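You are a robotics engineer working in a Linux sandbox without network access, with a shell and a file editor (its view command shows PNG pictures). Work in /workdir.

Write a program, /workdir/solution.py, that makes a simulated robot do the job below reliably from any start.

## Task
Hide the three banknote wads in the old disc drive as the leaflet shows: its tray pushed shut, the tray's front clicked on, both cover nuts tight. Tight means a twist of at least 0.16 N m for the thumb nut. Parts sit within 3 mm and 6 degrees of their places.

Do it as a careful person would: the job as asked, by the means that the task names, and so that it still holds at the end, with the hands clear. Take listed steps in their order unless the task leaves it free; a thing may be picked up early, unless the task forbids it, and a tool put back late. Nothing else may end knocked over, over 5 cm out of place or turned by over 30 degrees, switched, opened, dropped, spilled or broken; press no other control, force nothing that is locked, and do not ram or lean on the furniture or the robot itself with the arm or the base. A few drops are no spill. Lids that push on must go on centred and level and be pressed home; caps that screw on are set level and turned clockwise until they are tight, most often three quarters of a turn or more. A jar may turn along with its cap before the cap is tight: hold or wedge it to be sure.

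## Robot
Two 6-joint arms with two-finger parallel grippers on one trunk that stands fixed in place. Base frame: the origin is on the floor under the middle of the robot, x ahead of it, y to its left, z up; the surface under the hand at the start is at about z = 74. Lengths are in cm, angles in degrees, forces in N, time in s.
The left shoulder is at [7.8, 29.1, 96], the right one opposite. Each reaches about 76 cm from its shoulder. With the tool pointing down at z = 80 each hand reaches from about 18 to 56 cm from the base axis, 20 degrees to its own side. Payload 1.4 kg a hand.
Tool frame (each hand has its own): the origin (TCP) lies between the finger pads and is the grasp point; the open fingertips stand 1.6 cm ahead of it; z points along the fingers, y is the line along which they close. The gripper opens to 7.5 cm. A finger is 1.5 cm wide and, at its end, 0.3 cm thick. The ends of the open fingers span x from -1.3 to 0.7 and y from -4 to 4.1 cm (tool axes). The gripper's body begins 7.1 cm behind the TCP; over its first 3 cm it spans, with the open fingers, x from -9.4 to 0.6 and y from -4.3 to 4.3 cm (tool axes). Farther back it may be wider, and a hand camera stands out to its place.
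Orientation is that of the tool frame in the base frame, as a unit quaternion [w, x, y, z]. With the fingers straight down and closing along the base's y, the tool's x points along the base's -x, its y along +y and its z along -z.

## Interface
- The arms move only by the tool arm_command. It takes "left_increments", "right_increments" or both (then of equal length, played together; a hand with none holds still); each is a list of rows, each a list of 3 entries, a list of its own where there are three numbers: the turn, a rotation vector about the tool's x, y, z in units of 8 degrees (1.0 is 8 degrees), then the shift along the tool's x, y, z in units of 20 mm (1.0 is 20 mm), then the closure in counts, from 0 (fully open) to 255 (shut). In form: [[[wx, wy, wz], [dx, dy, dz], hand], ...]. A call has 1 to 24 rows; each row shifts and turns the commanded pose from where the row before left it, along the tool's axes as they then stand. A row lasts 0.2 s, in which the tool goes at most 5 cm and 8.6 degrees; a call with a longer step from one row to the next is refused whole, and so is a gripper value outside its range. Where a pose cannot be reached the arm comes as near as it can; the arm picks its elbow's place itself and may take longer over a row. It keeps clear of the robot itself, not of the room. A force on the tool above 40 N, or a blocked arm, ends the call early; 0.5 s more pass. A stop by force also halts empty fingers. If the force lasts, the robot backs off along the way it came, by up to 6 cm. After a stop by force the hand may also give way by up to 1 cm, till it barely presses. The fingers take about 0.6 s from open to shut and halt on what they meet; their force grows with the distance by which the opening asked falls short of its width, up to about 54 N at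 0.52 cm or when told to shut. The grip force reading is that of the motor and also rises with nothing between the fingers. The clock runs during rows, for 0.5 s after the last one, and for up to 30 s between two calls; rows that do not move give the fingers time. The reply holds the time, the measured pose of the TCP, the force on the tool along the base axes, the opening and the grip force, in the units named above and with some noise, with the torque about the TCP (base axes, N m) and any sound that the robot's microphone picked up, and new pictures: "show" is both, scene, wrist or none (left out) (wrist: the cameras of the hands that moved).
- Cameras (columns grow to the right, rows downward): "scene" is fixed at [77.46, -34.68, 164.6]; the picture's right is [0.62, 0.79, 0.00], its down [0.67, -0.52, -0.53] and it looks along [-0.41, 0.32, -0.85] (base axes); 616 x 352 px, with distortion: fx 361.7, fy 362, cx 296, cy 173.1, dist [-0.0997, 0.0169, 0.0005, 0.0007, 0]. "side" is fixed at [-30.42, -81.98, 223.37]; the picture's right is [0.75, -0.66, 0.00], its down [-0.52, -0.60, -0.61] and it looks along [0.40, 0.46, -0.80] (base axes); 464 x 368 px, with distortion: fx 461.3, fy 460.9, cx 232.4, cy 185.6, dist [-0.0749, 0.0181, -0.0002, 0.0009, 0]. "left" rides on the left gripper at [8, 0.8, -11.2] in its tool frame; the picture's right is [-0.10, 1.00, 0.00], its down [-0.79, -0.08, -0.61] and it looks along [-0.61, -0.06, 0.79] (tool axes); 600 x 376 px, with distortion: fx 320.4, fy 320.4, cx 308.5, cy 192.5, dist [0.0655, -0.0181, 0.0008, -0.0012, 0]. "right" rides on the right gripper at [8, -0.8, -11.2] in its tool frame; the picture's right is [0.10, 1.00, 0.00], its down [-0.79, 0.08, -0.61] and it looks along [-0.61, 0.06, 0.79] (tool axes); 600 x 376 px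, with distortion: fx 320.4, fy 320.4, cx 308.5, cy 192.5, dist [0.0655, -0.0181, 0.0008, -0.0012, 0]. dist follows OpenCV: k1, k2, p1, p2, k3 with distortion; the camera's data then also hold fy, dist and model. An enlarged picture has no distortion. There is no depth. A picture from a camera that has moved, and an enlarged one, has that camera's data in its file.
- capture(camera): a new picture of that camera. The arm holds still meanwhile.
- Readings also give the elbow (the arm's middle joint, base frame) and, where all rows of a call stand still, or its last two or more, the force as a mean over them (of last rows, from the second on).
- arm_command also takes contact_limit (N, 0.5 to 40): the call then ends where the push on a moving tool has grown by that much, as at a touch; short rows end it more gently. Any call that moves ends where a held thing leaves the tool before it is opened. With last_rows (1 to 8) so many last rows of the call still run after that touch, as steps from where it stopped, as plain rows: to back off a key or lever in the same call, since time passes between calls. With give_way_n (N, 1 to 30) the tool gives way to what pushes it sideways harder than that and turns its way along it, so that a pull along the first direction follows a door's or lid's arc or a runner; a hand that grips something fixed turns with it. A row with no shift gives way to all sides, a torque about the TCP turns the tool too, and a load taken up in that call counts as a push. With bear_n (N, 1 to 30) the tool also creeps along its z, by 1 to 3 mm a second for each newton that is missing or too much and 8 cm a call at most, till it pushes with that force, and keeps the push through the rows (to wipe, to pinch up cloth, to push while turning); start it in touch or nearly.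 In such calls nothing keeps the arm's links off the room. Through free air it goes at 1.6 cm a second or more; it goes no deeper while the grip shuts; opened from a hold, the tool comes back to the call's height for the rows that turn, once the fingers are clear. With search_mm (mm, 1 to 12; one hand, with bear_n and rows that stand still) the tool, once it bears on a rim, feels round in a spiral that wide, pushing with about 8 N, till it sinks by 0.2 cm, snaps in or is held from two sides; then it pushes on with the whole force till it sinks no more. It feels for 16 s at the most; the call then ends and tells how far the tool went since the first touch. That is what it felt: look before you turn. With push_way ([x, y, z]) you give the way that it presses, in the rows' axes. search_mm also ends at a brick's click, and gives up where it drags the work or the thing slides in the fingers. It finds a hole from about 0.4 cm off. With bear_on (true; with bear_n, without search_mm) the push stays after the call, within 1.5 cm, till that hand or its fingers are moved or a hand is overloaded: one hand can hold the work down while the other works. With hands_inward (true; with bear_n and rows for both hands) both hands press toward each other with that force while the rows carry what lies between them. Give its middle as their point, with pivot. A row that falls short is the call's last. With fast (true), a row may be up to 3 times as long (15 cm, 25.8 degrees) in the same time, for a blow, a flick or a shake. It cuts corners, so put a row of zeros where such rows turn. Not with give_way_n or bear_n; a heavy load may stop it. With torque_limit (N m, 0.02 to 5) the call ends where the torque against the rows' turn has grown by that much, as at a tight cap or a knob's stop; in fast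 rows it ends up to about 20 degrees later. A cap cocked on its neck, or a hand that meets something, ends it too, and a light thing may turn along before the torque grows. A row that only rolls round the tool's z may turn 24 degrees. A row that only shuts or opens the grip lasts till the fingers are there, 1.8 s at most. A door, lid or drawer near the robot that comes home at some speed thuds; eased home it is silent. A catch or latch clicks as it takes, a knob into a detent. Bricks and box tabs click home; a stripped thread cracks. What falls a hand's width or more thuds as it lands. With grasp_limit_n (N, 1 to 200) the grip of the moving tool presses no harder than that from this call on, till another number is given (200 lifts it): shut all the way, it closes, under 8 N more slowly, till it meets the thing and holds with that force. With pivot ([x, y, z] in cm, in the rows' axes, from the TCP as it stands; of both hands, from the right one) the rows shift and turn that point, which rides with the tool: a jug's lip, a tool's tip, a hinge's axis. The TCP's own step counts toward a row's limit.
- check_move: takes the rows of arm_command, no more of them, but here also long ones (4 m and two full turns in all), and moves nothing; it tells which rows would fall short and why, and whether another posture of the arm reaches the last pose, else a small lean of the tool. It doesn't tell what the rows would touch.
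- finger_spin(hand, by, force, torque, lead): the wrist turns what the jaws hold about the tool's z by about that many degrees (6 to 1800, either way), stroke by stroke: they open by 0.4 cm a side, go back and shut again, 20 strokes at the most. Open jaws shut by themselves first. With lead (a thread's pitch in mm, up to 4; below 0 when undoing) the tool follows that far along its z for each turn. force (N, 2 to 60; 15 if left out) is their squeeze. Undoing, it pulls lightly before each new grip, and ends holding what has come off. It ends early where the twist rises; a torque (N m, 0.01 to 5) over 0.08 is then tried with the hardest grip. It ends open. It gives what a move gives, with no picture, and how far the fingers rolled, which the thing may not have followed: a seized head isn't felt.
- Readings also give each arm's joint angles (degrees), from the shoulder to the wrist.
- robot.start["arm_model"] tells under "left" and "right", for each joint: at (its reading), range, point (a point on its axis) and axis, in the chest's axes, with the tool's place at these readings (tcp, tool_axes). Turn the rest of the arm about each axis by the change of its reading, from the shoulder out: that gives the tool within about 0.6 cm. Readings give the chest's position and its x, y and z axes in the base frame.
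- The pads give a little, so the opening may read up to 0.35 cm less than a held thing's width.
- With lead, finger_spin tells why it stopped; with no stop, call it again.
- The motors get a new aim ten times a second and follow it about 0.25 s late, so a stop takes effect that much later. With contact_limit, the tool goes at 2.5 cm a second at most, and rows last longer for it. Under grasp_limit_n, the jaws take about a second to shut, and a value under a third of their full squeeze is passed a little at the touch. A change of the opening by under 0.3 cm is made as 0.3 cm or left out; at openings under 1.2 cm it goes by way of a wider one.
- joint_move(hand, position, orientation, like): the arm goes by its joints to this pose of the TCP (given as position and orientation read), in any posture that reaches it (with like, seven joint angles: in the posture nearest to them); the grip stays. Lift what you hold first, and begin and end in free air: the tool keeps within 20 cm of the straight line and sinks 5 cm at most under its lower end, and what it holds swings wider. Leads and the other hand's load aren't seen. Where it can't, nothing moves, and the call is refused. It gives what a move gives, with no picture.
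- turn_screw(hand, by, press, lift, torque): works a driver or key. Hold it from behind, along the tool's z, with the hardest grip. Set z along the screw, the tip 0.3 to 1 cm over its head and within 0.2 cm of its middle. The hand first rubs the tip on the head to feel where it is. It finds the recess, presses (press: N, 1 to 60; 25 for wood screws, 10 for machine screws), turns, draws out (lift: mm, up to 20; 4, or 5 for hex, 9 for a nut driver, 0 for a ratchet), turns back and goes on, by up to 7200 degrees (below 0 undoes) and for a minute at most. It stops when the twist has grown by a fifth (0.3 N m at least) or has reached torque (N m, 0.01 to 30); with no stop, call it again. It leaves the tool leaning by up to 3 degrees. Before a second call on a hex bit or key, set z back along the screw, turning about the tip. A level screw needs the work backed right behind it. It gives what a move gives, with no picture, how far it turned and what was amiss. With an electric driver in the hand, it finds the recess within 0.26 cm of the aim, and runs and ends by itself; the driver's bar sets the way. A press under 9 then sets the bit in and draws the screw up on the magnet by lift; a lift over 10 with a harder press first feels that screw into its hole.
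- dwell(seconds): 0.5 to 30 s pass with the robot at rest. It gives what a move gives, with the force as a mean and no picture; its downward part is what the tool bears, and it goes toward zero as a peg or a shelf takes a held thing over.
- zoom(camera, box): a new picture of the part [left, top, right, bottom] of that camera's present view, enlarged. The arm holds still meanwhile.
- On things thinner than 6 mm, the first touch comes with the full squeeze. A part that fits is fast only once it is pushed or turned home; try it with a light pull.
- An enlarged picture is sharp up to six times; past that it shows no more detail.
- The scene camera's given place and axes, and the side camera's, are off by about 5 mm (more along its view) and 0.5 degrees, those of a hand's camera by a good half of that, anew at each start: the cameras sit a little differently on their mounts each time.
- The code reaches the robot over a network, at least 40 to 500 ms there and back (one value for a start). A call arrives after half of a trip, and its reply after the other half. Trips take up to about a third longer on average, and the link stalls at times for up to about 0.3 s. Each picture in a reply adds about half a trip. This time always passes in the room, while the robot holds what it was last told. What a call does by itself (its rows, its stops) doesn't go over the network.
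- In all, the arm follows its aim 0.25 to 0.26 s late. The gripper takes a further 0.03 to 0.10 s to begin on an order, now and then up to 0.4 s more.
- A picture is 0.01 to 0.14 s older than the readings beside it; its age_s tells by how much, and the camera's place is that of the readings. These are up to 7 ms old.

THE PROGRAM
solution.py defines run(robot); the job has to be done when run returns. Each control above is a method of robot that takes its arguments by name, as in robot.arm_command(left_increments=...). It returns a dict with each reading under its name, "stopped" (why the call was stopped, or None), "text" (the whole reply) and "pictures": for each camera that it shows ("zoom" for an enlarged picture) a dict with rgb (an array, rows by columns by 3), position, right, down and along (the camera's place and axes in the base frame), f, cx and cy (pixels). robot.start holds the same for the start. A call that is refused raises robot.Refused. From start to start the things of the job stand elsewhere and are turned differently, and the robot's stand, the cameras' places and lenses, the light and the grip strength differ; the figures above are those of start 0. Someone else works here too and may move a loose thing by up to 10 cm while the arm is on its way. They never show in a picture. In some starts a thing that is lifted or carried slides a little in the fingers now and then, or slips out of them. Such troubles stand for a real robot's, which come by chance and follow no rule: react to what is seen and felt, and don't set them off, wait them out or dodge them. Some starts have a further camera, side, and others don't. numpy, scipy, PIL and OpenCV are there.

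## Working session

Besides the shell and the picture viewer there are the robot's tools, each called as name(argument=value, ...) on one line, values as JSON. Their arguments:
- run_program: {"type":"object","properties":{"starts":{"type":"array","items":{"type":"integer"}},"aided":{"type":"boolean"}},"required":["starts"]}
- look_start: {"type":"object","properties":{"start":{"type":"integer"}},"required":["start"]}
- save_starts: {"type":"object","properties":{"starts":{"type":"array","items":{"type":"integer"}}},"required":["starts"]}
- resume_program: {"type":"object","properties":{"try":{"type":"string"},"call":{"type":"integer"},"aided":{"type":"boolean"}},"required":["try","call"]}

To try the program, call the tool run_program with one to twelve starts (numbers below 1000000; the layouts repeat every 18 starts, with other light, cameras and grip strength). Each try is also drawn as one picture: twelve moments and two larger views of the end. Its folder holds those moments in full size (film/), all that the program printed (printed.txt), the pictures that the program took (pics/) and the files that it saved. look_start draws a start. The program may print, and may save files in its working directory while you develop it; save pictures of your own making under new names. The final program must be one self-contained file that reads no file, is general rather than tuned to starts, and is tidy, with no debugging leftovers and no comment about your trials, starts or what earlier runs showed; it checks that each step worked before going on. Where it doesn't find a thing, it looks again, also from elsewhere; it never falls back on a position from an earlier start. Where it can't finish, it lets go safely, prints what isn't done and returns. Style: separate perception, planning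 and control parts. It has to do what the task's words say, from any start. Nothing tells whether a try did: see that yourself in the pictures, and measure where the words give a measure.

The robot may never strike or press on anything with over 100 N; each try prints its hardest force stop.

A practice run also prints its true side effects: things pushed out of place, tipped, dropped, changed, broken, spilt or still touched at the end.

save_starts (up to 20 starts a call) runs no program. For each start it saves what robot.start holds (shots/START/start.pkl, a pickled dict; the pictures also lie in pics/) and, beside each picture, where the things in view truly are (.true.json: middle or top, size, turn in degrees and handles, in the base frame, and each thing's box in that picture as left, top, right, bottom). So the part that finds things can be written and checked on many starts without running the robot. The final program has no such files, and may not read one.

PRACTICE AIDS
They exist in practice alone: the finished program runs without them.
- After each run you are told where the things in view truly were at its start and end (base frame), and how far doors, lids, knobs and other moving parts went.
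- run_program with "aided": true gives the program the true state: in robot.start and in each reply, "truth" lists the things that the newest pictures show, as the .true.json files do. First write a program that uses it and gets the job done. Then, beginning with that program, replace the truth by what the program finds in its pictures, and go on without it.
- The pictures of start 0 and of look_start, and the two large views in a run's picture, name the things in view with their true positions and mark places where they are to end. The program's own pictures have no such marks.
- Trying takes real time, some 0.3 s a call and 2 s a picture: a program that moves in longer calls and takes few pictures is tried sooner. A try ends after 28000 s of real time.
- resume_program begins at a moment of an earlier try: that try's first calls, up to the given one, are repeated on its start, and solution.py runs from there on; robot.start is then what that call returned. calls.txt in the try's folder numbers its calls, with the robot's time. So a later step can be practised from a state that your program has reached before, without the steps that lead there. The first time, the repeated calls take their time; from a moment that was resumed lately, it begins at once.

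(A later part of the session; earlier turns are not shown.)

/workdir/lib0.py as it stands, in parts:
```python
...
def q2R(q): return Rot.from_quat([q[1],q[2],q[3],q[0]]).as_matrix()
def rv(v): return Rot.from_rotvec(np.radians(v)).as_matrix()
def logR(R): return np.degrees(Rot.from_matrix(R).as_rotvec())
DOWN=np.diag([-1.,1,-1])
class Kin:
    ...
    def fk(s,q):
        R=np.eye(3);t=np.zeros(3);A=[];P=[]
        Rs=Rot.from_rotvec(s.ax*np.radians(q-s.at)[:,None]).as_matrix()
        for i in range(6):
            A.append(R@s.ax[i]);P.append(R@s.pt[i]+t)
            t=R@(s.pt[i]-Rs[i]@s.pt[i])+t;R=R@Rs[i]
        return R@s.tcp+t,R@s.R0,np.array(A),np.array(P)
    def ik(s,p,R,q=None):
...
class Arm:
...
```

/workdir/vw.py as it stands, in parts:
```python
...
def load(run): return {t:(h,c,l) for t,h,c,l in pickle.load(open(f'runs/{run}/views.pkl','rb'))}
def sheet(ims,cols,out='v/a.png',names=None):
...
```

View /workdir/v/a.png

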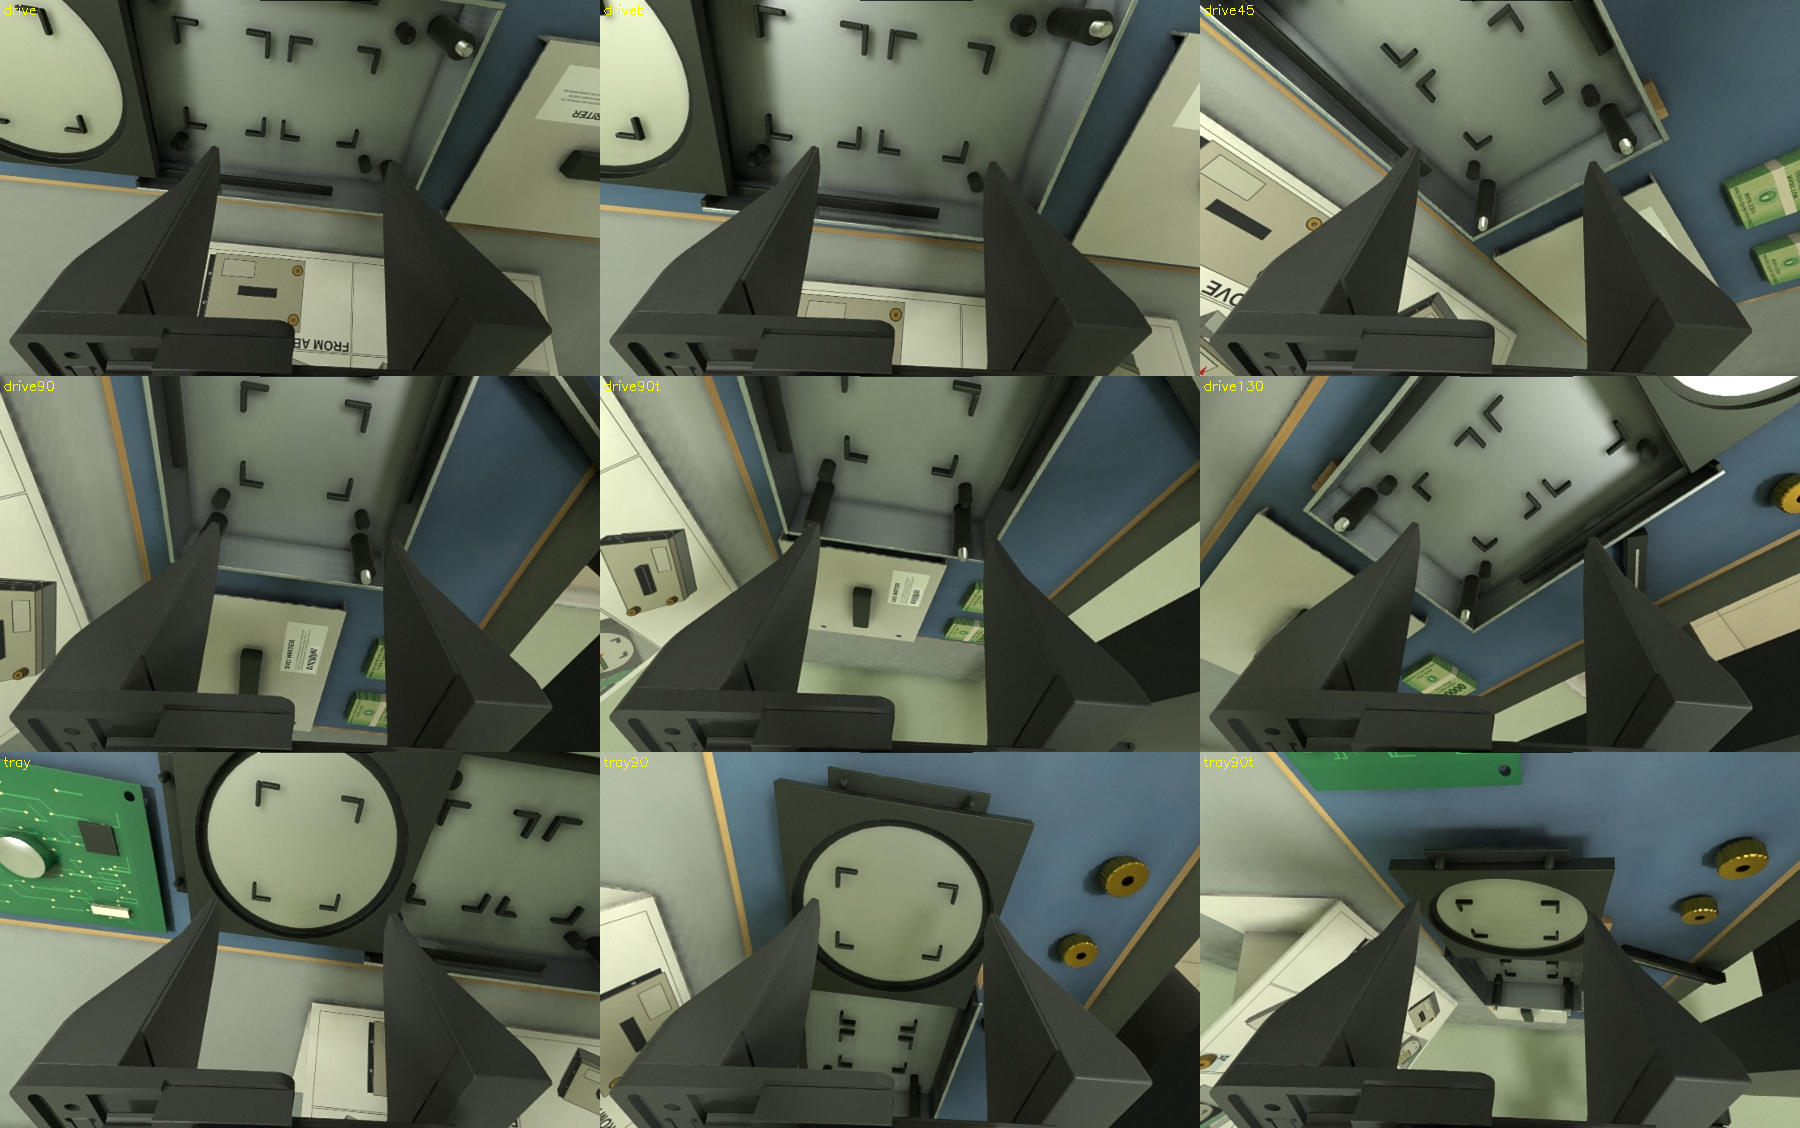

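```bash
cd /workdir && mkdir -p exp && cat > exp/sysid.py <<'EOF'
import pickle
def Tof(k,q):
    p,R,_,_=k.fk(q);T=np.eye(4);T[:3,:3]=R;T[:3,3]=p;return T
def run(robot):
    rng=np.random.default_rng(0)
    A={h:Arm(robot,h) for h in ('left','right')}
    qc={h:A[h].k.ik(A[h].p,A[h].R)[0] for h in A}
    log=[]
    def goto(tq,n=None,hold=0):
        n=n or max(1,int(np.ceil(max(abs(tq[h]-qc[h]).max() for h in A)/2.5)))
        rows={}
        for h in A:
            Ts=[Tof(A[h].k,q) for q in np.linspace(qc[h],tq[h],n+1)]
            Ds=[np.linalg.inv(a)@b for a,b in zip(Ts,Ts[1:])]
            rows[h]=[[list(logR(D[:3,:3])/8),list(D[:3,3]/2),0] for D in Ds]+[[[0,0,0],[0,0,0],0]]*hold
            qc[h]=tq[h].copy()
        for i in range(0,n+hold,24):
            r=robot.arm_command(left_increments=rows['left'][i:i+24],right_increments=rows['right'][i:i+24])
        log.append(({h:qc[h].copy() for h in A},{k:v for k,v in r.items() if k!='pictures'},n,hold))
        return r
    for (pl,pr,pitch) in (([38,20,86],[38,-20,86],0),([54,15,86],[54,-15,86],25)):
        R=rv([0,-pitch,0])@DOWN
        base={'left':A['left'].k.ik(np.array(pl,float),R)[0],'right':A['right'].k.ik(np.array(pr,float),R)[0]}
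        r=goto(base);print(r['text'])
        goto(base,1,5)
        for off in np.r_[np.linspace(0,1.2,9)[1:],np.linspace(1.2,-1.2,17)[1:],np.linspace(-1.2,0,9)[1:]]:
            goto({h:base[h]+off*np.array([1,1,1,2,2,2]) for h in A})
        for i in range(45):
            goto({h:qc[h]+rng.normal(size=6)*rng.choice([.1,.3,.6,1.5],6)-.15*(qc[h]-base[h]) for h in A})
            if i%9==0: goto(qc,1,4)
    pickle.dump((log,{k:v for k,v in robot.start.items() if k!='pictures'}),open('log.pkl','wb'))
EOF
cat lib0.py exp/sysid.py > solution.py
```

```text
(no output)
```

run_program(starts=[0,12,5])

```text
start 0: the program ran to its end; ended at 147 s after 168 calls; force stops 0; side effects: none; picture: runs/010_start0/film.png
truly, at the start (base frame, cm): green banknote wad middle [30.6, 33.5, 75.3], turned -90.0 degrees; green banknote wad middle [30.6, 24.5, 75.3], turned -90.0 degrees; dummy circuit card middle [47.3, -30.5, 76.1], turned -90.0 degrees; slim banknote wad middle [32.3, -30.0, 75.8], turned -90.0 degrees; drive cover middle [45.3, 28.1, 76.1], turned -90.0 degrees; tray front middle [28.8, 4.8, 75.4], turned 13.0 degrees; thumb nut middle [29.3, -10.5, 75.5], turned -90.0 degrees; thumb nut middle [30.8, -17.9, 75.5], turned 38.0 degrees; old drive tray middle [43.3, -12.8, 78.0], slid to 12.5 (shut 0.0, open 12.5); blue parts board middle [39.8, 0.0, 74.8], turned -90.0 degrees; old disc drive middle [43.3, 3.0, 77.3], turned -90.0 degrees; disc drive leaflet middle [70.6, 3.1, 87.3], turned -91.0 degrees
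truly, at the end (base frame, cm): green banknote wad middle [30.6, 33.5, 75.3], turned -90.0 degrees; green banknote wad middle [30.6, 24.5, 75.3], turned -90.0 degrees; dummy circuit card middle [47.3, -30.5, 76.1], turned -90.0 degrees; slim banknote wad middle [32.3, -30.0, 75.8], turned -90.0 degrees; drive cover middle [45.3, 28.1, 76.1], turned -90.0 degrees; tray front middle [28.8, 4.8, 75.4], turned 13.0 degrees; thumb nut middle [29.3, -10.5, 75.5], turned -90.0 degrees; thumb nut middle [30.8, -17.9, 75.5], turned 38.0 degrees; old drive tray middle [43.3, -12.8, 78.0], slid to 12.5 (shut 0.0, open 12.5); old disc drive middle [43.3, 3.0, 77.3], turned -90.0 degrees; blue parts board middle [39.8, 0.0, 74.8], turned -90.0 degrees; disc drive leaflet middle [70.6, 3.1, 87.3], turned -91.0 degrees
truly, parts that move: old drive tray slides from 0 (shut) to 125 (open) mm: 125 at the start, 125 to 125 on the way, 125 at the end
time_s: 2.4
left_position: [37.92, 19.84, 86.6]
left_orientation: [0.004, 0.0, 1.0, -0.003]
left_contact_force: [-2.8, 0.7, 0.7]
left_wrist_torque: [0.0, 0.01, 0.05]
left_opening: 7.49
left_grip_force: 0.1
left_joint angles: [15.5, 26.8, 0.0, 97.6, 55.0, 89.8, 15.6]
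left_elbow: [19.41, 26.3, 119.59]
right_position: [38.11, -19.69, 86.4]
right_orientation: [0.006, 0.001, 1.0, 0.003]
right_contact_force: [0.3, -0.3, 1.1]
right_wrist_torque: [-0.01, 0.02, -0.04]
right_opening: 7.49
right_grip_force: 0.0
right_joint angles: [15.7, 27.2, 0.0, 97.5, 54.5, 89.8, 15.7]
right_elbow: [19.5, -26.21, 119.5]
left joints allow a turn about the tool's z of: [140.0, -100.0]
right joints allow a turn about the tool's z of: [100.0, -140.0]
chest position: [0.01, -0.01, 96.01]
chest axes: [[1.0, 0.0, 0.0], [0.0, 1.0, 0.0], [0.0, 0.0, 1.0]]
time_s: 75.9
left_position: [53.79, 15.16, 86.29]
left_orientation: [0.213, 0.002, 0.977, -0.001]
left_contact_force: [0.0, 1.0, 0.2]
left_wrist_torque: [-0.04, 0.08, 0.0]
left_opening: 7.49
left_grip_force: 0.0
left_joint angles: [18.2, 42.1, 0.0, 74.4, 40.0, 97.3, 16.5]
left_elbow: [24.71, 23.81, 115.59]
right_position: [53.73, -15.16, 86.18]
right_orientation: [0.213, 0.001, 0.977, 0.003]
right_contact_force: [1.5, 0.6, 1.0]
right_wrist_torque: [0.02, 0.04, 0.03]
right_opening: 7.49
right_grip_force: 0.2
right_joint angles: [18.2, 41.9, 0.0, 74.9, 39.6, 97.2, 16.8]
right_elbow: [24.71, -23.91, 115.6]
left joints allow a turn about the tool's z of: [140.0, -100.0]
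right joints allow a turn about the tool's z of: [100.0, -140.0]
chest position: [0.01, -0.01, 96.01]
chest axes: [[1.0, 0.0, 0.0], [0.0, 1.0, 0.0], [0.0, 0.0, 1.0]]

start 12: the program ran to its end; ended at 155 s after 168 calls; force stops 0; side effects: none; picture: runs/010_start12/film.png
truly, at the start (base frame, cm): green banknote wad middle [28.7, 23.5, 75.3], turned 134.0 degrees; green banknote wad middle [30.6, 14.5, 75.3], turned -90.0 degrees; dummy circuit card middle [47.3, -40.5, 76.1], turned -90.0 degrees; slim banknote wad middle [32.3, -40.0, 75.8], turned -90.0 degrees; drive cover middle [45.3, 18.1, 76.1], turned -90.0 degrees; tray front middle [29.2, -7.0, 75.6], turned 180.0 degrees; thumb nut middle [29.3, -20.5, 75.5], turned -90.0 degrees; thumb nut middle [29.3, -26.5, 75.5], turned -90.0 degrees; old drive tray middle [43.3, -22.8, 78.0], slid to 12.5 (shut 0.0, open 12.5); blue parts board middle [39.8, -10.0, 74.8], turned -90.0 degrees; old disc drive middle [43.3, -7.0, 77.3], turned -90.0 degrees; disc drive leaflet middle [70.6, -10.9, 87.3], turned -86.0 degrees
truly, at the end (base frame, cm): green banknote wad middle [28.7, 23.5, 75.3], turned 134.0 degrees; green banknote wad middle [30.6, 14.5, 75.3], turned -90.0 degrees; dummy circuit card middle [47.3, -40.5, 76.1], turned -90.0 degrees; slim banknote wad middle [32.3, -40.0, 75.8], turned -90.0 degrees; drive cover middle [45.3, 18.1, 76.1], turned -90.0 degrees; tray front middle [29.2, -7.0, 75.6], turned 180.0 degrees; thumb nut middle [29.3, -20.5, 75.5], turned -90.0 degrees; thumb nut middle [29.3, -26.5, 75.5], turned -90.0 degrees; old drive tray middle [43.3, -22.8, 78.0], slid to 12.5 (shut 0.0, open 12.5); old disc drive middle [43.3, -7.0,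 77.3], turned -90.0 degrees; disc drive leaflet middle [70.6, -10.9, 87.3], turned -86.0 degrees; blue parts board middle [39.8, -10.0, 74.8], turned -90.0 degrees
truly, parts that move: old drive tray slides from 0 (shut) to 125 (open) mm: 125 at the start, 125 to 125 on the way, 125 at the end
time_s: 2.8
left_position: [38.15, 19.83, 86.53]
left_orientation: [0.006, -0.001, 1.0, -0.001]
left_contact_force: [0.8, -0.1, 1.7]
left_wrist_torque: [0.03, 0.0, 0.03]
left_opening: 7.51
left_grip_force: 0.0
left_joint angles: [15.6, 27.1, 0.0, 97.3, 54.9, 90.1, 15.7]
left_elbow: [19.51, 26.2, 119.51]
right_position: [38.19, -20.15, 86.51]
right_orientation: [0.004, -0.001, 1.0, 0.006]
right_contact_force: [0.4, -0.5, 1.4]
right_wrist_torque: [0.04, 0.05, 0.02]
right_opening: 7.51
right_grip_force: 0.0
right_joint angles: [14.8, 27.1, 0.0, 97.4, 54.9, 89.4, 14.7]
right_elbow: [19.6, -26.4, 119.49]
left joints allow a turn about the tool's z of: [140.0, -100.0]
right joints allow a turn about the tool's z of: [100.0, -140.0]
chest position: [-0.0, 0.01, 96.01]
chest axes: [[1.0, 0.0, 0.0], [0.0, 1.0, 0.0], [0.0, 0.0, 1.0]]
time_s: 79.7
left_position: [53.71, 15.28, 86.33]
left_orientation: [0.213, 0.002, 0.977, -0.002]
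left_contact_force: [-3.8, 1.4, -1.1]
left_wrist_torque: [-0.02, 0.01, -0.01]
left_opening: 7.51
left_grip_force: 0.0
left_joint angles: [18.1, 41.7, 0.0, 75.1, 39.6, 97.2, 16.4]
left_elbow: [24.6, 23.92, 115.7]
right_position: [53.99, -15.06, 86.36]
right_orientation: [0.216, 0.003, 0.976, 0.002]
right_contact_force: [2.9, -0.8, 1.4]
right_wrist_torque: [0.02, 0.09, 0.01]
right_opening: 7.51
right_grip_force: 0.0
right_joint angles: [18.3, 42.3, 0.0, 74.0, 39.9, 97.4, 17.0]
right_elbow: [24.81, -23.82, 115.5]
left joints allow a turn about the tool's z of: [140.0, -100.0]
right joints allow a turn about the tool's z of: [100.0, -140.0]
chest position: [-0.0, 0.01, 96.01]
chest axes: [[1.0, 0.0, 0.0], [0.0, 1.0, 0.0], [0.0, 0.0, 1.0]]

start 5: the program ran to its end; ended at 172 s after 168 calls; force stops 0; side effects: none; picture: runs/010_start5/film.png
truly, at the start (base frame, cm): green banknote wad middle [40.3, 25.4, 75.3], turned -81.0 degrees; green banknote wad middle [41.5, 12.6, 75.3], turned 144.0 degrees; dummy circuit card middle [57.3, -40.5, 76.1], turned -90.0 degrees; slim banknote wad middle [42.3, -40.0, 75.8], turned -90.0 degrees; drive cover middle [55.3, 18.2, 76.1], turned -90.0 degrees; tray front middle [39.2, -7.0, 75.6], turned -180.0 degrees; thumb nut middle [41.0, -22.5, 75.5], turned 96.0 degrees; thumb nut middle [39.3, -26.5, 75.5], turned -90.0 degrees; blue parts board middle [49.8, -10.0, 74.8], turned -90.0 degrees; old drive tray middle [53.3, -22.8, 78.0], slid to 12.5 (shut 0.0, open 12.5); old disc drive middle [53.3, -7.0, 77.3], turned -90.0 degrees
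truly, at the end (base frame, cm): green banknote wad middle [40.3, 25.4, 75.3], turned -81.0 degrees; green banknote wad middle [41.5, 12.6, 75.3], turned 144.0 degrees; dummy circuit card middle [57.3, -40.5, 76.1], turned -90.0 degrees; slim banknote wad middle [42.3, -40.0, 75.8], turned -90.0 degrees; drive cover middle [55.3, 18.2, 76.1], turned -90.0 degrees; tray front middle [39.2, -7.0, 75.6], turned -180.0 degrees; thumb nut middle [41.0, -22.5, 75.5], turned 96.0 degrees; thumb nut middle [39.3, -26.5, 75.5], turned -90.0 degrees; old drive tray middle [53.3, -22.8, 78.0], slid to 12.5 (shut 0.0, open 12.5); blue parts board middle [49.8, -10.0, 74.8], turned -90.0 degrees; old disc drive middle [53.3, -7.0, 77.3], turned -90.0 degrees; disc drive leaflet middle [78.1, -7.7, 87.3], turned -93.0 degrees
truly, parts that move: old drive tray slides from 0 (shut) to 125 (open) mm: 125 at the start, 125 to 125 on the way, 125 at the end
time_s: 3.0
left_position: [38.25, 19.79, 86.46]
left_orientation: [0.007, -0.002, 1.0, 0.004]
left_contact_force: [-1.7, -0.9, 1.3]
left_wrist_torque: [0.01, -0.04, 0.04]
left_opening: 7.5
left_grip_force: 0.0
left_joint angles: [15.8, 27.4, 0.0, 97.0, 54.9, 90.6, 16.0]
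left_elbow: [19.59, 26.09, 119.4]
right_position: [38.08, -19.67, 86.49]
right_orientation: [0.001, 0.003, 1.0, 0.002]
right_contact_force: [-0.8, 1.3, 0.1]
right_wrist_torque: [0.01, 0.01, -0.02]
right_opening: 7.5
right_grip_force: 0.2
right_joint angles: [15.7, 27.6, 0.0, 96.7, 55.5, 89.8, 16.1]
right_elbow: [19.69, -26.11, 119.39]
left joints allow a turn about the tool's z of: [140.0, -100.0]
right joints allow a turn about the tool's z of: [100.0, -140.0]
chest position: [0.01, 0.0, 96.01]
chest axes: [[1.0, 0.0, 0.0], [0.0, 1.0, 0.0], [0.0, 0.0, 1.0]]
time_s: 89.1
left_position: [53.61, 15.34, 86.42]
left_orientation: [0.213, 0.0, 0.977, -0.002]
left_contact_force: [-4.0, 1.8, -0.6]
left_wrist_torque: [0.04, 0.04, -0.02]
left_opening: 7.5
left_grip_force: 0.0
left_joint angles: [18.1, 41.5, 0.0, 75.2, 39.8, 97.2, 16.6]
left_elbow: [24.5, 24.01, 115.81]
right_position: [53.67, -15.17, 86.22]
right_orientation: [0.21, 0.003, 0.978, 0.003]
right_contact_force: [-3.8, -1.5, -0.5]
right_wrist_torque: [0.03, -0.03, 0.02]
right_opening: 7.5
right_grip_force: 0.1
right_joint angles: [18.2, 42.1, 0.0, 74.5, 40.2, 97.2, 17.1]
right_elbow: [24.7, -23.9, 115.61]
left joints allow a turn about the tool's z of: [140.0, -100.0]
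right joints allow a turn about the tool's z of: [100.0, -140.0]
chest position: [0.01, 0.0, 96.01]
chest axes: [[1.0, 0.0, 0.0], [0.0, 1.0, 0.0], [0.0, 0.0, 1.0]]
```

```bash
cd /workdir && cat > plot.py <<'EOF'
import numpy as np,cv2
COL=[(255,0,0),(0,140,0),(0,0,255),(200,120,0),(160,0,160),(0,160,160),(0,0,0)]
def panel(series,title='',size=(420,260),dots=False):
    W,H=size;im=np.full((H,W,3),255,np.uint8)
    xs=np.concatenate([np.asarray(s[0],float) for s in series]);ys=np.concatenate([np.asarray(s[1],float) for s in series])
    x0,x1,y0,y1=xs.min(),xs.max()+1e-9,ys.min(),ys.max()+1e-9
    f=lambda x,y:np.c_[40+(np.asarray(x)-x0)/(x1-x0)*(W-50),H-20-(np.asarray(y)-y0)/(y1-y0)*(H-40)]
    if y0<0<y1: cv2.polylines(im,[f([x0,x1],[0,0]).astype(np.int32)],False,(200,200,200))
    for k,s in enumerate(series):
        p=f(s[0],s[1]).astype(np.int32)
        if not dots: cv2.polylines(im,[p],False,COL[k%7],1,cv2.LINE_AA)
        for q in p: cv2.circle(im,tuple(int(v) for v in q),2 if dots else 1,COL[k%7],-1)
    for t,o in ((f'{y1:.2f}',(0,22)),(f'{y0:.2f}',(0,H-20)),(f'{x0:.2f}',(35,H-5)),(f'{x1:.2f}',(W-45,H-5)),(title,(60,12))): cv2.putText(im,t,o,0,.4,(0,0,0))
    return im
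EOF
cat > an1.py <<'EOF'
import pickle,numpy as np
from lib0 import *
from plot import *
from vw import sheet
def qest(k,r,h):
    q0=np.array(r[h+'_joint angles'])[[0,1,3,4,5,6]];p,R,A,P=k.fk(q0)
    Rm=q2R(r[h+'_orientation'])
    J=np.vstack([np.radians(np.cross(A,p-P)).T/.012,A.T/.04,np.eye(6)/.03])
    e=np.r_[(np.array(r[h+'_position'])-p)/.012,logR(Rm@R.T)/.04,np.zeros(6)]
    return q0+np.linalg.lstsq(J,e,rcond=None)[0]
if __name__=='__main__':
  ims=[]
  for s in (0,5):
    log,st=pickle.load(open(f'runs/010_start{s}/log.pkl','rb'))
    for h in ('left','right'):
        k=Kin(st,h)
        C=np.array([l[0][h] for l in log]);Q=np.array([qest(k,l[1],h) for l in log])
        for j in range(6):
            ims.append(panel([(C[a:a+34,j]-C[a,j],Q[a:a+34,j]-C[a:a+34,j]) for a in (0,84)],f'{s} {h} J{j}',(310,240)))
  sheet(ims,6)
EOF
python3 an1.py
```

```text
(no output)
```

View /workdir/v/a.png

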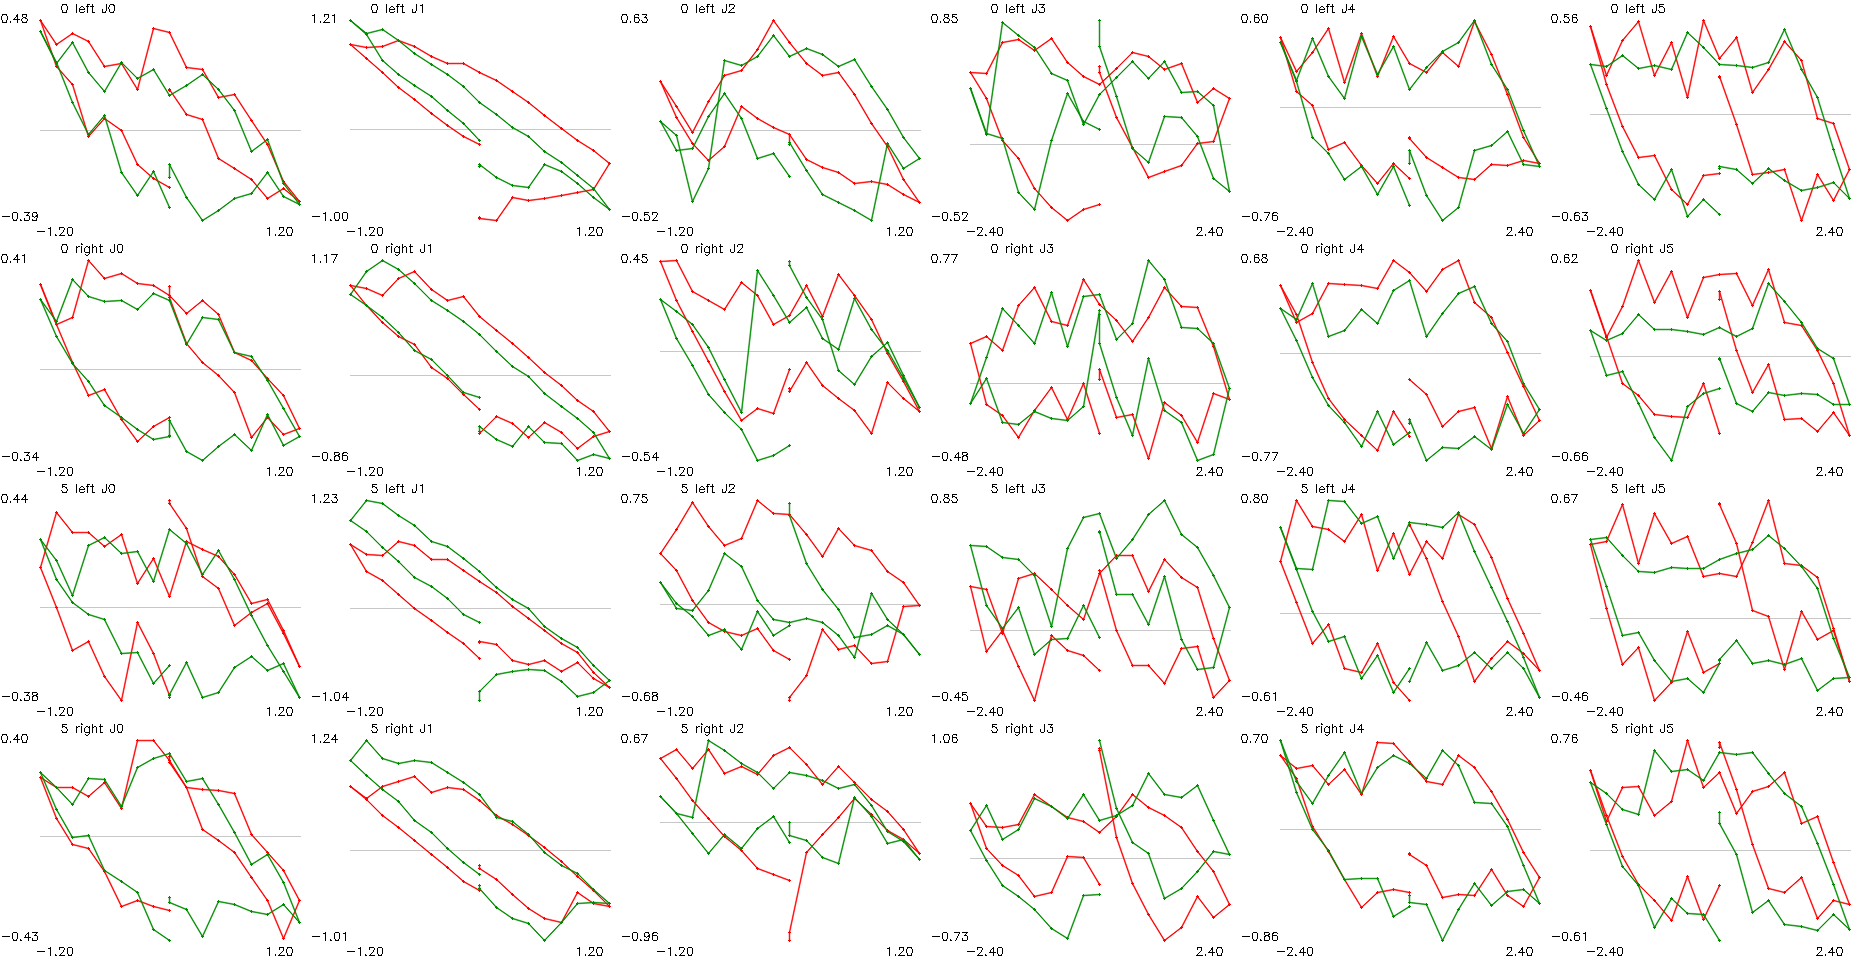

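```bash
cd /workdir && python3 -c "
from an1 import *
log,st=pickle.load(open('runs/010_start0/log.pkl','rb'))
h='left';k=Kin(st,h)
print(st['arm_model'][h])
for i,l in enumerate(log[:60]):
    q=qest(k,l[1],h);r=l[1]
    print(i,l[3],(l[0][h]-log[0][0][h]).round(2),(q-log[0][0][h]).round(2),(q-l[0][h]).round(2),r[h+'_position'],(np.array(r[h+'_position'])-k.fk(l[0][h])[0]).round(2),r[h+'_contact_force'])
"
```

```text
{'at': [28.02, 10.3, 0.0, 95.26, 74.12, 89.54, 27.87], 'range': [[-148.0, 173.0], [-88.0, 118.0], [0.0, 0.0], [2.0, 175.0], [-88.0, 88.0], [2.0, 178.0], [-118.0, 118.0]], 'point': [[6.0, 30.0, -4.09], [7.76, 29.06, 0.0], [7.76, 29.06, 0.0], [11.93, 26.84, 25.97], [34.19, 15.0, 25.18], [37.71, 13.12, 17.8], [34.23, 14.94, 14.25]], 'axis': [[0.0, 0.0, -1.0], [0.4698, 0.8828, 0.0], [0.0, 0.0, 0.0], [0.4698, 0.8828, 0.0], [0.4698, 0.8828, 0.0], [0.8828, -0.4698, 0.0055], [-0.001, 0.0097, 1.0]], 'slides': [False, False, False, False, False, False, False], 'tcp': [29.84, 14.83, 1.15], 'tool_axes': [[-1.0, 0.0026, -0.001], [0.0026, 1.0, -0.0097], [0.001, -0.0097, -1.0]]}
0 0 [0. 0. 0. 0. 0. 0.] [ 0.17 -0.97 -0.07  0.53 -0.2   0.22] [ 0.17 -0.97 -0.07  0.53 -0.2   0.22] [37.92, 19.84, 86.6] [-0.08 -0.16  0.6 ] [-2.8, 0.7, 0.7]
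1 5 [0. 0. 0. 0. 0. 0.] [ 0.18 -0.98 -0.03  0.49 -0.21  0.23] [ 0.18 -0.98 -0.03  0.49 -0.21  0.23] [37.93, 19.83, 86.59] [-0.07 -0.17  0.59] [-0.2, -0.7, 0.3]
2 0 [0.15 0.15 0.15 0.3  0.3  0.3 ] [ 0.22 -0.85 -0.02  0.48 -0.04  0.24] [ 0.07 -1.   -0.17  0.18 -0.34 -0.06] [37.92, 19.87, 86.5] [ 0.16 -0.17  0.62] [0.6, 0.0, 0.5]
3 0 [0.3 0.3 0.3 0.6 0.6 0.6] [ 0.35 -0.46  0.09  0.58  0.2   0.24] [ 0.05 -0.76 -0.21 -0.02 -0.4  -0.36] [37.75, 19.9, 86.25] [ 0.22 -0.18  0.48] [0.4, -0.1, 0.5]
4 0 [0.45 0.45 0.45 0.9  0.9  0.9 ] [ 0.33 -0.34  0.21  0.67  0.42  0.55] [-0.12 -0.79 -0.24 -0.23 -0.48 -0.35] [37.64, 19.99, 86.14] [ 0.34 -0.14  0.48] [0.1, -0.4, 0.8]
5 0 [0.6 0.6 0.6 1.2 1.2 1.2] [ 0.44 -0.17  0.3   1.02  0.71  0.87] [-0.16 -0.77 -0.3  -0.18 -0.49 -0.33] [37.43, 20.04, 86.06] [ 0.37 -0.13  0.5 ] [0.2, -0.1, 1.1]
6 0 [0.75 0.75 0.75 1.5  1.5  1.5 ] [0.54 0.02 0.46 1.35 1.12 0.87] [-0.21 -0.73 -0.29 -0.15 -0.38 -0.63] [37.19, 20.17, 85.92] [ 0.36 -0.05  0.47] [0.0, 0.3, 1.6]
7 0 [0.9 0.9 0.9 1.8 1.8 1.8] [0.61 0.2  0.59 1.81 1.41 1.44] [-0.29 -0.7  -0.31  0.01 -0.39 -0.36] [36.91, 20.27, 85.83] [0.31 0.   0.48] [1.0, 0.7, 0.0]
8 0 [1.05 1.05 1.05 2.1  2.1  2.1 ] [0.8  0.39 0.68 2.12 1.74 1.59] [-0.25 -0.66 -0.37  0.02 -0.36 -0.51] [36.69, 20.3, 85.73] [ 0.32 -0.02  0.48] [-0.6, 0.7, 1.0]
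9 0 [1.2 1.2 1.2 2.4 2.4 2.4] [0.89 0.82 0.78 2.71 2.02 2.07] [-0.31 -0.38 -0.42  0.31 -0.38 -0.33] [36.34, 20.4, 85.52] [0.2  0.04 0.36] [0.1, -0.1, 0.5]
10 0 [1.05 1.05 1.05 2.1  2.1  2.1 ] [0.83 0.82 0.77 2.48 1.9  2.05] [-0.22 -0.23 -0.28  0.38 -0.2  -0.05] [36.44, 20.37, 85.5] [0.07 0.05 0.25] [0.9, -0.5, 0.8]
11 0 [0.9 0.9 0.9 1.8 1.8 1.8] [0.84 0.77 0.8  2.09 1.89 1.78] [-0.06 -0.13 -0.1   0.29  0.09 -0.02] [36.58, 20.33, 85.46] [-0.02  0.06  0.11] [0.3, 0.3, 0.4]
12 0 [0.75 0.75 0.75 1.5  1.5  1.5 ] [0.79 0.76 0.79 2.05 1.86 1.82] [0.04 0.01 0.04 0.55 0.36 0.32] [36.61, 20.34, 85.46] [-0.22  0.12  0.01] [-0.2, -0.1, 0.8]
13 0 [0.6 0.6 0.6 1.2 1.2 1.2] [0.76 0.75 0.8  1.71 1.79 1.64] [0.16 0.15 0.2  0.51 0.59 0.44] [36.74, 20.32, 85.45] [-0.32  0.15 -0.11] [-0.7, 0.3, -0.7]
14 0 [0.45 0.45 0.45 0.9  0.9  0.9 ] [0.6  0.75 0.78 1.5  1.18 1.17] [0.15 0.3  0.33 0.6  0.28 0.27] [36.83, 20.25, 85.45] [-0.47  0.12 -0.21] [-0.6, -0.1, -0.1]
15 0 [0.3 0.3 0.3 0.6 0.6 0.6] [0.57 0.72 0.62 1.23 0.98 0.73] [0.27 0.42 0.32 0.63 0.38 0.13] [37.0, 20.18, 85.5] [-0.53  0.1  -0.27] [0.9, -0.9, -1.0]
16 0 [0.15 0.15 0.15 0.3  0.3  0.3 ] [0.43 0.69 0.53 0.82 0.54 0.76] [0.28 0.54 0.38 0.52 0.24 0.46] [37.22, 20.07, 85.5] [-0.54  0.03 -0.38] [1.1, -0.5, -1.2]
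17 0 [0. 0. 0. 0. 0. 0.] [0.43 0.63 0.5  0.41 0.3  0.33] [0.43 0.63 0.5  0.41 0.3  0.33] [37.39, 19.99, 85.52] [-0.61 -0.01 -0.48] [-0.7, 0.2, -0.1]
18 0 [-0.15 -0.15 -0.15 -0.3  -0.3  -0.3 ] [0.29 0.57 0.48 0.17 0.19 0.26] [0.44 0.72 0.63 0.47 0.49 0.56] [37.54, 20.0, 85.52] [-0.69  0.04 -0.6 ] [0.6, 0.6, -0.2]
19 0 [-0.3 -0.3 -0.3 -0.6 -0.6 -0.6] [-0.12  0.42  0.16 -0.04 -0.39 -0.5 ] [0.18 0.72 0.46 0.56 0.21 0.1 ] [37.85, 20.04, 85.71] [-0.62  0.12 -0.53] [-1.8, 0.3, -1.2]
20 0 [-0.45 -0.45 -0.45 -0.9  -0.9  -0.9 ] [-0.16  0.35 -0.11 -0.18 -0.39 -0.47] [0.29 0.8  0.34 0.72 0.51 0.43] [38.08, 20.0, 85.84] [-0.62  0.12 -0.52] [-0.7, 0.4, -1.0]
21 0 [-0.6 -0.6 -0.6 -1.2 -1.2 -1.2] [-0.32  0.32 -0.29 -0.56 -1.02 -0.97] [0.28 0.92 0.31 0.64 0.18 0.23] [38.3, 19.88, 85.91] [-0.64  0.03 -0.58] [-1.9, -0.3, -1.1]
22 0 [-0.75 -0.75 -0.75 -1.5  -1.5  -1.5 ] [-0.36  0.22 -0.59 -0.78 -0.96 -0.94] [0.39 0.97 0.16 0.72 0.54 0.56] [38.59, 19.85, 86.04] [-0.58  0.04 -0.58] [0.0, 0.1, -0.1]
23 0 [-0.9 -0.9 -0.9 -1.8 -1.8 -1.8] [-0.48  0.02 -0.91 -1.1  -1.42 -1.36] [ 0.42  0.92 -0.01  0.7   0.38  0.44] [38.93, 19.73, 86.26] [-0.47 -0.05 -0.49] [-2.1, 0.4, -0.6]
24 0 [-1.05 -1.05 -1.05 -2.1  -2.1  -2.1 ] [-0.68 -0.15 -0.91 -1.62 -1.86 -1.87] [0.37 0.9  0.14 0.48 0.24 0.23] [39.18, 19.7, 86.33] [-0.46 -0.05 -0.56] [1.5, 0.1, -0.1]
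25 0 [-1.2 -1.2 -1.2 -2.4 -2.4 -2.4] [-0.72 -0.27 -0.92 -1.91 -1.92 -1.88] [0.48 0.93 0.28 0.49 0.48 0.52] [39.32, 19.66, 86.39] [-0.55 -0.06 -0.63] [0.1, -0.5, -1.0]
26 0 [-1.05 -1.05 -1.05 -2.1  -2.1  -2.1 ] [-0.77 -0.27 -0.98 -1.79 -1.99 -1.92] [0.28 0.78 0.07 0.31 0.11 0.18] [39.29, 19.68, 86.42] [-0.35 -0.07 -0.47] [1.1, -0.6, -0.7]
27 0 [-0.9 -0.9 -0.9 -1.8 -1.8 -1.8] [-0.7  -0.27 -0.98 -1.77 -1.78 -1.87] [ 0.2   0.63 -0.08  0.03  0.02 -0.07] [39.29, 19.69, 86.42] [-0.11 -0.09 -0.33] [2.5, -0.8, -0.5]
28 0 [-0.75 -0.75 -0.75 -1.5  -1.5  -1.5 ] [-0.78 -0.29 -0.93 -1.59 -1.79 -1.76] [-0.03  0.46 -0.18 -0.09 -0.29 -0.26] [39.22, 19.76, 86.43] [ 0.05 -0.05 -0.19] [1.7, -1.1, 0.4]
29 0 [-0.6 -0.6 -0.6 -1.2 -1.2 -1.2] [-0.55 -0.27 -0.69 -1.5  -1.44 -1.44] [ 0.05  0.33 -0.09 -0.3  -0.24 -0.24] [39.02, 19.74, 86.32] [ 0.08 -0.11 -0.17] [1.2, -0.9, 0.2]
30 0 [-0.45 -0.45 -0.45 -0.9  -0.9  -0.9 ] [-0.45 -0.27 -0.32 -1.33 -1.29 -1.35] [ 0.    0.18  0.13 -0.43 -0.39 -0.45] [38.74, 19.79, 86.19] [ 0.04 -0.09 -0.17] [0.2, -0.1, -0.6]
31 0 [-0.3 -0.3 -0.3 -0.6 -0.6 -0.6] [-0.45 -0.26 -0.23 -1.12 -1.12 -1.14] [-0.15  0.04  0.07 -0.52 -0.52 -0.54] [38.63, 19.85, 86.17] [ 0.16 -0.07 -0.07] [1.4, -0.5, 0.2]
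32 0 [-0.15 -0.15 -0.15 -0.3  -0.3  -0.3 ] [-0.36 -0.23 -0.13 -0.75 -0.68 -0.67] [-0.21 -0.08  0.02 -0.45 -0.38 -0.37] [38.44, 19.95, 86.12] [ 0.21 -0.01  0.  ] [0.4, 0.4, 0.5]
33 0 [0. 0. 0. 0. 0. 0.] [-0.24 -0.17 -0.03 -0.41 -0.48 -0.35] [-0.24 -0.17 -0.03 -0.41 -0.48 -0.35] [38.22, 19.97, 86.08] [ 0.22 -0.03  0.08] [-1.3, -0.3, 0.4]
34 0 [ 0.08 -0.08  0.96  0.06 -0.32  0.22] [-0.18 -0.23  0.33  0.18 -0.5  -0.27] [-0.26 -0.15 -0.63  0.12 -0.17 -0.49] [37.77, 20.06, 86.02] [0.36 0.06 0.28] [0.4, 0.3, -0.2]
35 4 [ 0.08 -0.08  0.96  0.06 -0.32  0.22] [-0.15 -0.17  0.32  0.18 -0.5  -0.3 ] [-0.22 -0.09 -0.64  0.12 -0.18 -0.52] [37.75, 20.04, 86.0] [0.34 0.04 0.26] [0.5, 0.4, 0.4]
36 0 [ 0.19  0.56  0.62  0.46 -0.47  0.71] [-0.15 -0.18  0.62  0.21 -0.51  0.06] [-0.34 -0.74 -0.01 -0.26 -0.04 -0.65] [37.57, 20.05, 85.92] [0.28 0.16 0.38] [-0.5, 0.7, -0.1]
37 0 [-0.23  0.4   1.    0.84 -2.29  1.06] [-0.16 -0.16  0.88  0.6  -2.01  0.53] [ 0.07 -0.55 -0.12 -0.25  0.28 -0.53] [37.17, 19.69, 85.89] [0.27 0.02 0.3 ] [1.1, 0.5, 0.4]
38 0 [-0.97  0.46  1.5   0.79 -3.72  0.83] [-0.48 -0.18  1.5   0.69 -3.28  0.52] [ 0.49 -0.64  0.   -0.09  0.45 -0.31] [36.74, 19.62, 85.76] [ 0.09 -0.14  0.31] [1.0, -1.0, 0.8]
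39 0 [ 0.68 -0.54  1.82  0.27 -3.36  1.27] [ 0.44 -0.27  1.79  0.22 -3.39  0.96] [-0.24  0.27 -0.03 -0.05 -0.03 -0.31] [36.61, 19.03, 85.69] [ 0.04  0.14 -0.13] [2.7, -0.8, -0.1]
40 0 [ 0.49  1.9   1.42 -0.87 -2.83  1.39] [ 0.35  0.95  1.78 -0.65 -3.32  1.17] [-0.14 -0.95  0.36  0.23 -0.49 -0.22] [36.76, 19.04, 84.94] [-0.13 -0.02  0.42] [-0.8, 1.2, 0.5]
41 0 [-2.96  2.2   1.03 -0.73 -2.43  1.48] [-2.73  1.89  1.09 -0.38 -2.81  1.34] [ 0.23 -0.3   0.06  0.35 -0.38 -0.14] [37.44, 20.82, 84.68] [-0.19 -0.2   0.2 ] [-1.9, 0.0, 0.1]
42 0 [-2.94  1.95  0.7  -2.17 -3.63  1.42] [-2.75  1.89  0.96 -1.63 -3.29  1.24] [ 0.19 -0.05  0.26  0.54  0.34 -0.18] [38.0, 20.58, 84.62] [-0.37  0.09 -0.03] [-1.5, -0.6, -0.7]
43 0 [-2.4   1.44 -0.54 -1.87 -4.29  1.86] [-2.49  1.82 -0.12 -1.62 -3.83  1.43] [-0.08  0.38  0.43  0.26  0.46 -0.43] [38.56, 20.13, 85.03] [-0.38  0.32 -0.36] [-2.1, 1.0, -1.1]
44 0 [-2.36  0.87  0.63 -1.61 -3.64  1.43] [-2.54  1.75 -0.09 -1.53 -3.8   1.31] [-0.18  0.89 -0.72  0.08 -0.16 -0.12] [38.53, 20.18, 85.05] [ 0.23  0.02 -0.26] [3.1, -0.9, -0.3]
45 4 [-2.36  0.87  0.63 -1.61 -3.64  1.43] [-2.57  1.82 -0.11 -1.5  -3.82  1.38] [-0.21  0.95 -0.74  0.11 -0.18 -0.05] [38.52, 20.18, 85.04] [ 0.22  0.02 -0.27] [1.8, 0.3, 0.1]
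46 0 [-2.13  0.11  0.9  -1.39 -3.75  1.53] [-2.46  1.31  0.08 -1.24 -3.81  1.38] [-0.33  1.2  -0.83  0.15 -0.06 -0.15] [38.38, 20.15, 85.27] [ 0.24  0.13 -0.38] [1.4, 1.0, -1.0]
47 0 [-1.86  0.15  0.37 -1.36 -4.15  1.74] [-2.22  0.82  0.16 -1.32 -3.92  1.52] [-0.37  0.67 -0.21  0.04  0.23 -0.22] [38.42, 19.96, 85.52] [ 0.07  0.29 -0.31] [2.2, -0.2, 0.5]
48 0 [-1.7   0.47  0.3  -1.33 -3.61  1.78] [-1.87  0.83  0.17 -1.34 -3.63  1.56] [-0.18  0.36 -0.13 -0.01 -0.02 -0.22] [38.37, 19.84, 85.49] [ 0.04  0.11 -0.17] [1.8, 0.7, -0.6]
49 0 [-0.72  0.88 -1.63 -2.9  -3.6   0.94] [-1.22  0.89 -1.32 -2.4  -3.68  1.05] [-0.5   0.01  0.31  0.5  -0.08  0.12] [39.5, 19.17, 85.92] [-0.3   0.35 -0.09] [-1.8, 1.0, -1.3]
50 0 [-0.49  0.73 -0.74 -3.85 -2.58  0.88] [-0.76  0.84 -1.29 -3.5  -2.81  0.95] [-0.27  0.11 -0.55  0.34 -0.23  0.06] [39.93, 19.05, 85.84] [0.18 0.06 0.15] [1.4, -0.4, 0.3]
51 0 [-1.27 -0.62  0.19 -2.65 -2.66 -1.26] [-1.08  0.62 -0.2  -2.79 -2.8  -0.77] [ 0.19  1.24 -0.4  -0.15 -0.14  0.49] [39.12, 19.6, 85.61] [ 0.03 -0.19 -0.57] [3.6, -0.6, -1.1]
52 0 [-1.4  -2.03 -0.03 -1.81 -2.61 -3.22] [-1.14 -1.36  0.1  -2.2  -2.72 -2.92] [ 0.26  0.67  0.12 -0.39 -0.1   0.29] [39.06, 19.82, 86.65] [-0.07 -0.21 -0.44] [-0.5, -1.3, -0.4]
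53 0 [-4.22 -1.68  0.06 -1.55 -2.24 -2.93] [-4.04 -1.33  0.18 -1.62 -2.6  -3.05] [ 0.18  0.34  0.13 -0.07 -0.36 -0.12] [39.26, 21.61, 86.62] [-0.13 -0.19 -0.25] [0.4, -0.8, 0.1]
54 0 [-3.38 -1.48 -0.61 -1.29 -1.33 -2.66] [-3.68 -1.36 -0.02 -1.42 -1.67 -2.95] [-0.3   0.12  0.59 -0.13 -0.34 -0.29] [39.29, 21.66, 86.7] [-0.27  0.17 -0.29] [-1.4, -0.2, -0.5]
55 4 [-3.38 -1.48 -0.61 -1.29 -1.33 -2.66] [-3.68 -1.34 -0.09 -1.4  -1.71 -2.95] [-0.3   0.14  0.53 -0.11 -0.38 -0.29] [39.31, 21.65, 86.71] [-0.25  0.16 -0.28] [-0.5, 1.2, -0.7]
56 0 [-2.75 -1.43 -0.83 -0.96 -0.25 -2.09] [-3.2  -1.3  -0.21 -1.3  -0.77 -2.68] [-0.44  0.13  0.63 -0.34 -0.52 -0.59] [39.31, 21.62, 86.73] [-0.2   0.23 -0.3 ] [-2.5, 0.5, -0.6]
57 0 [-2.89 -1.15 -0.46 -0.51 -2.27 -1.58] [-3.22 -1.27 -0.22 -0.71 -2.03 -2.08] [-0.33 -0.12  0.23 -0.2   0.24 -0.51] [39.01, 21.26, 86.78] [ 0.04  0.3  -0.04] [-2.8, 0.8, 0.5]
58 0 [-3.11 -1.88 -0.29 -0.01 -1.8   0.4 ] [-3.32 -1.37 -0.21 -0.58 -1.94 -0.33] [-0.21  0.51  0.08 -0.58 -0.14 -0.73] [38.99, 21.21, 86.85] [ 0.14  0.1  -0.34] [1.4, -0.2, -0.2]
59 0 [-2.96 -1.77 -0.09  0.13 -1.05  0.23] [-3.22 -1.34 -0.2  -0.01 -1.52 -0.24] [-0.27  0.44 -0.11 -0.14 -0.47 -0.47] [38.75, 21.32, 86.83] [ 0.06  0.03 -0.21] [-0.5, 0.2, -0.4]
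```

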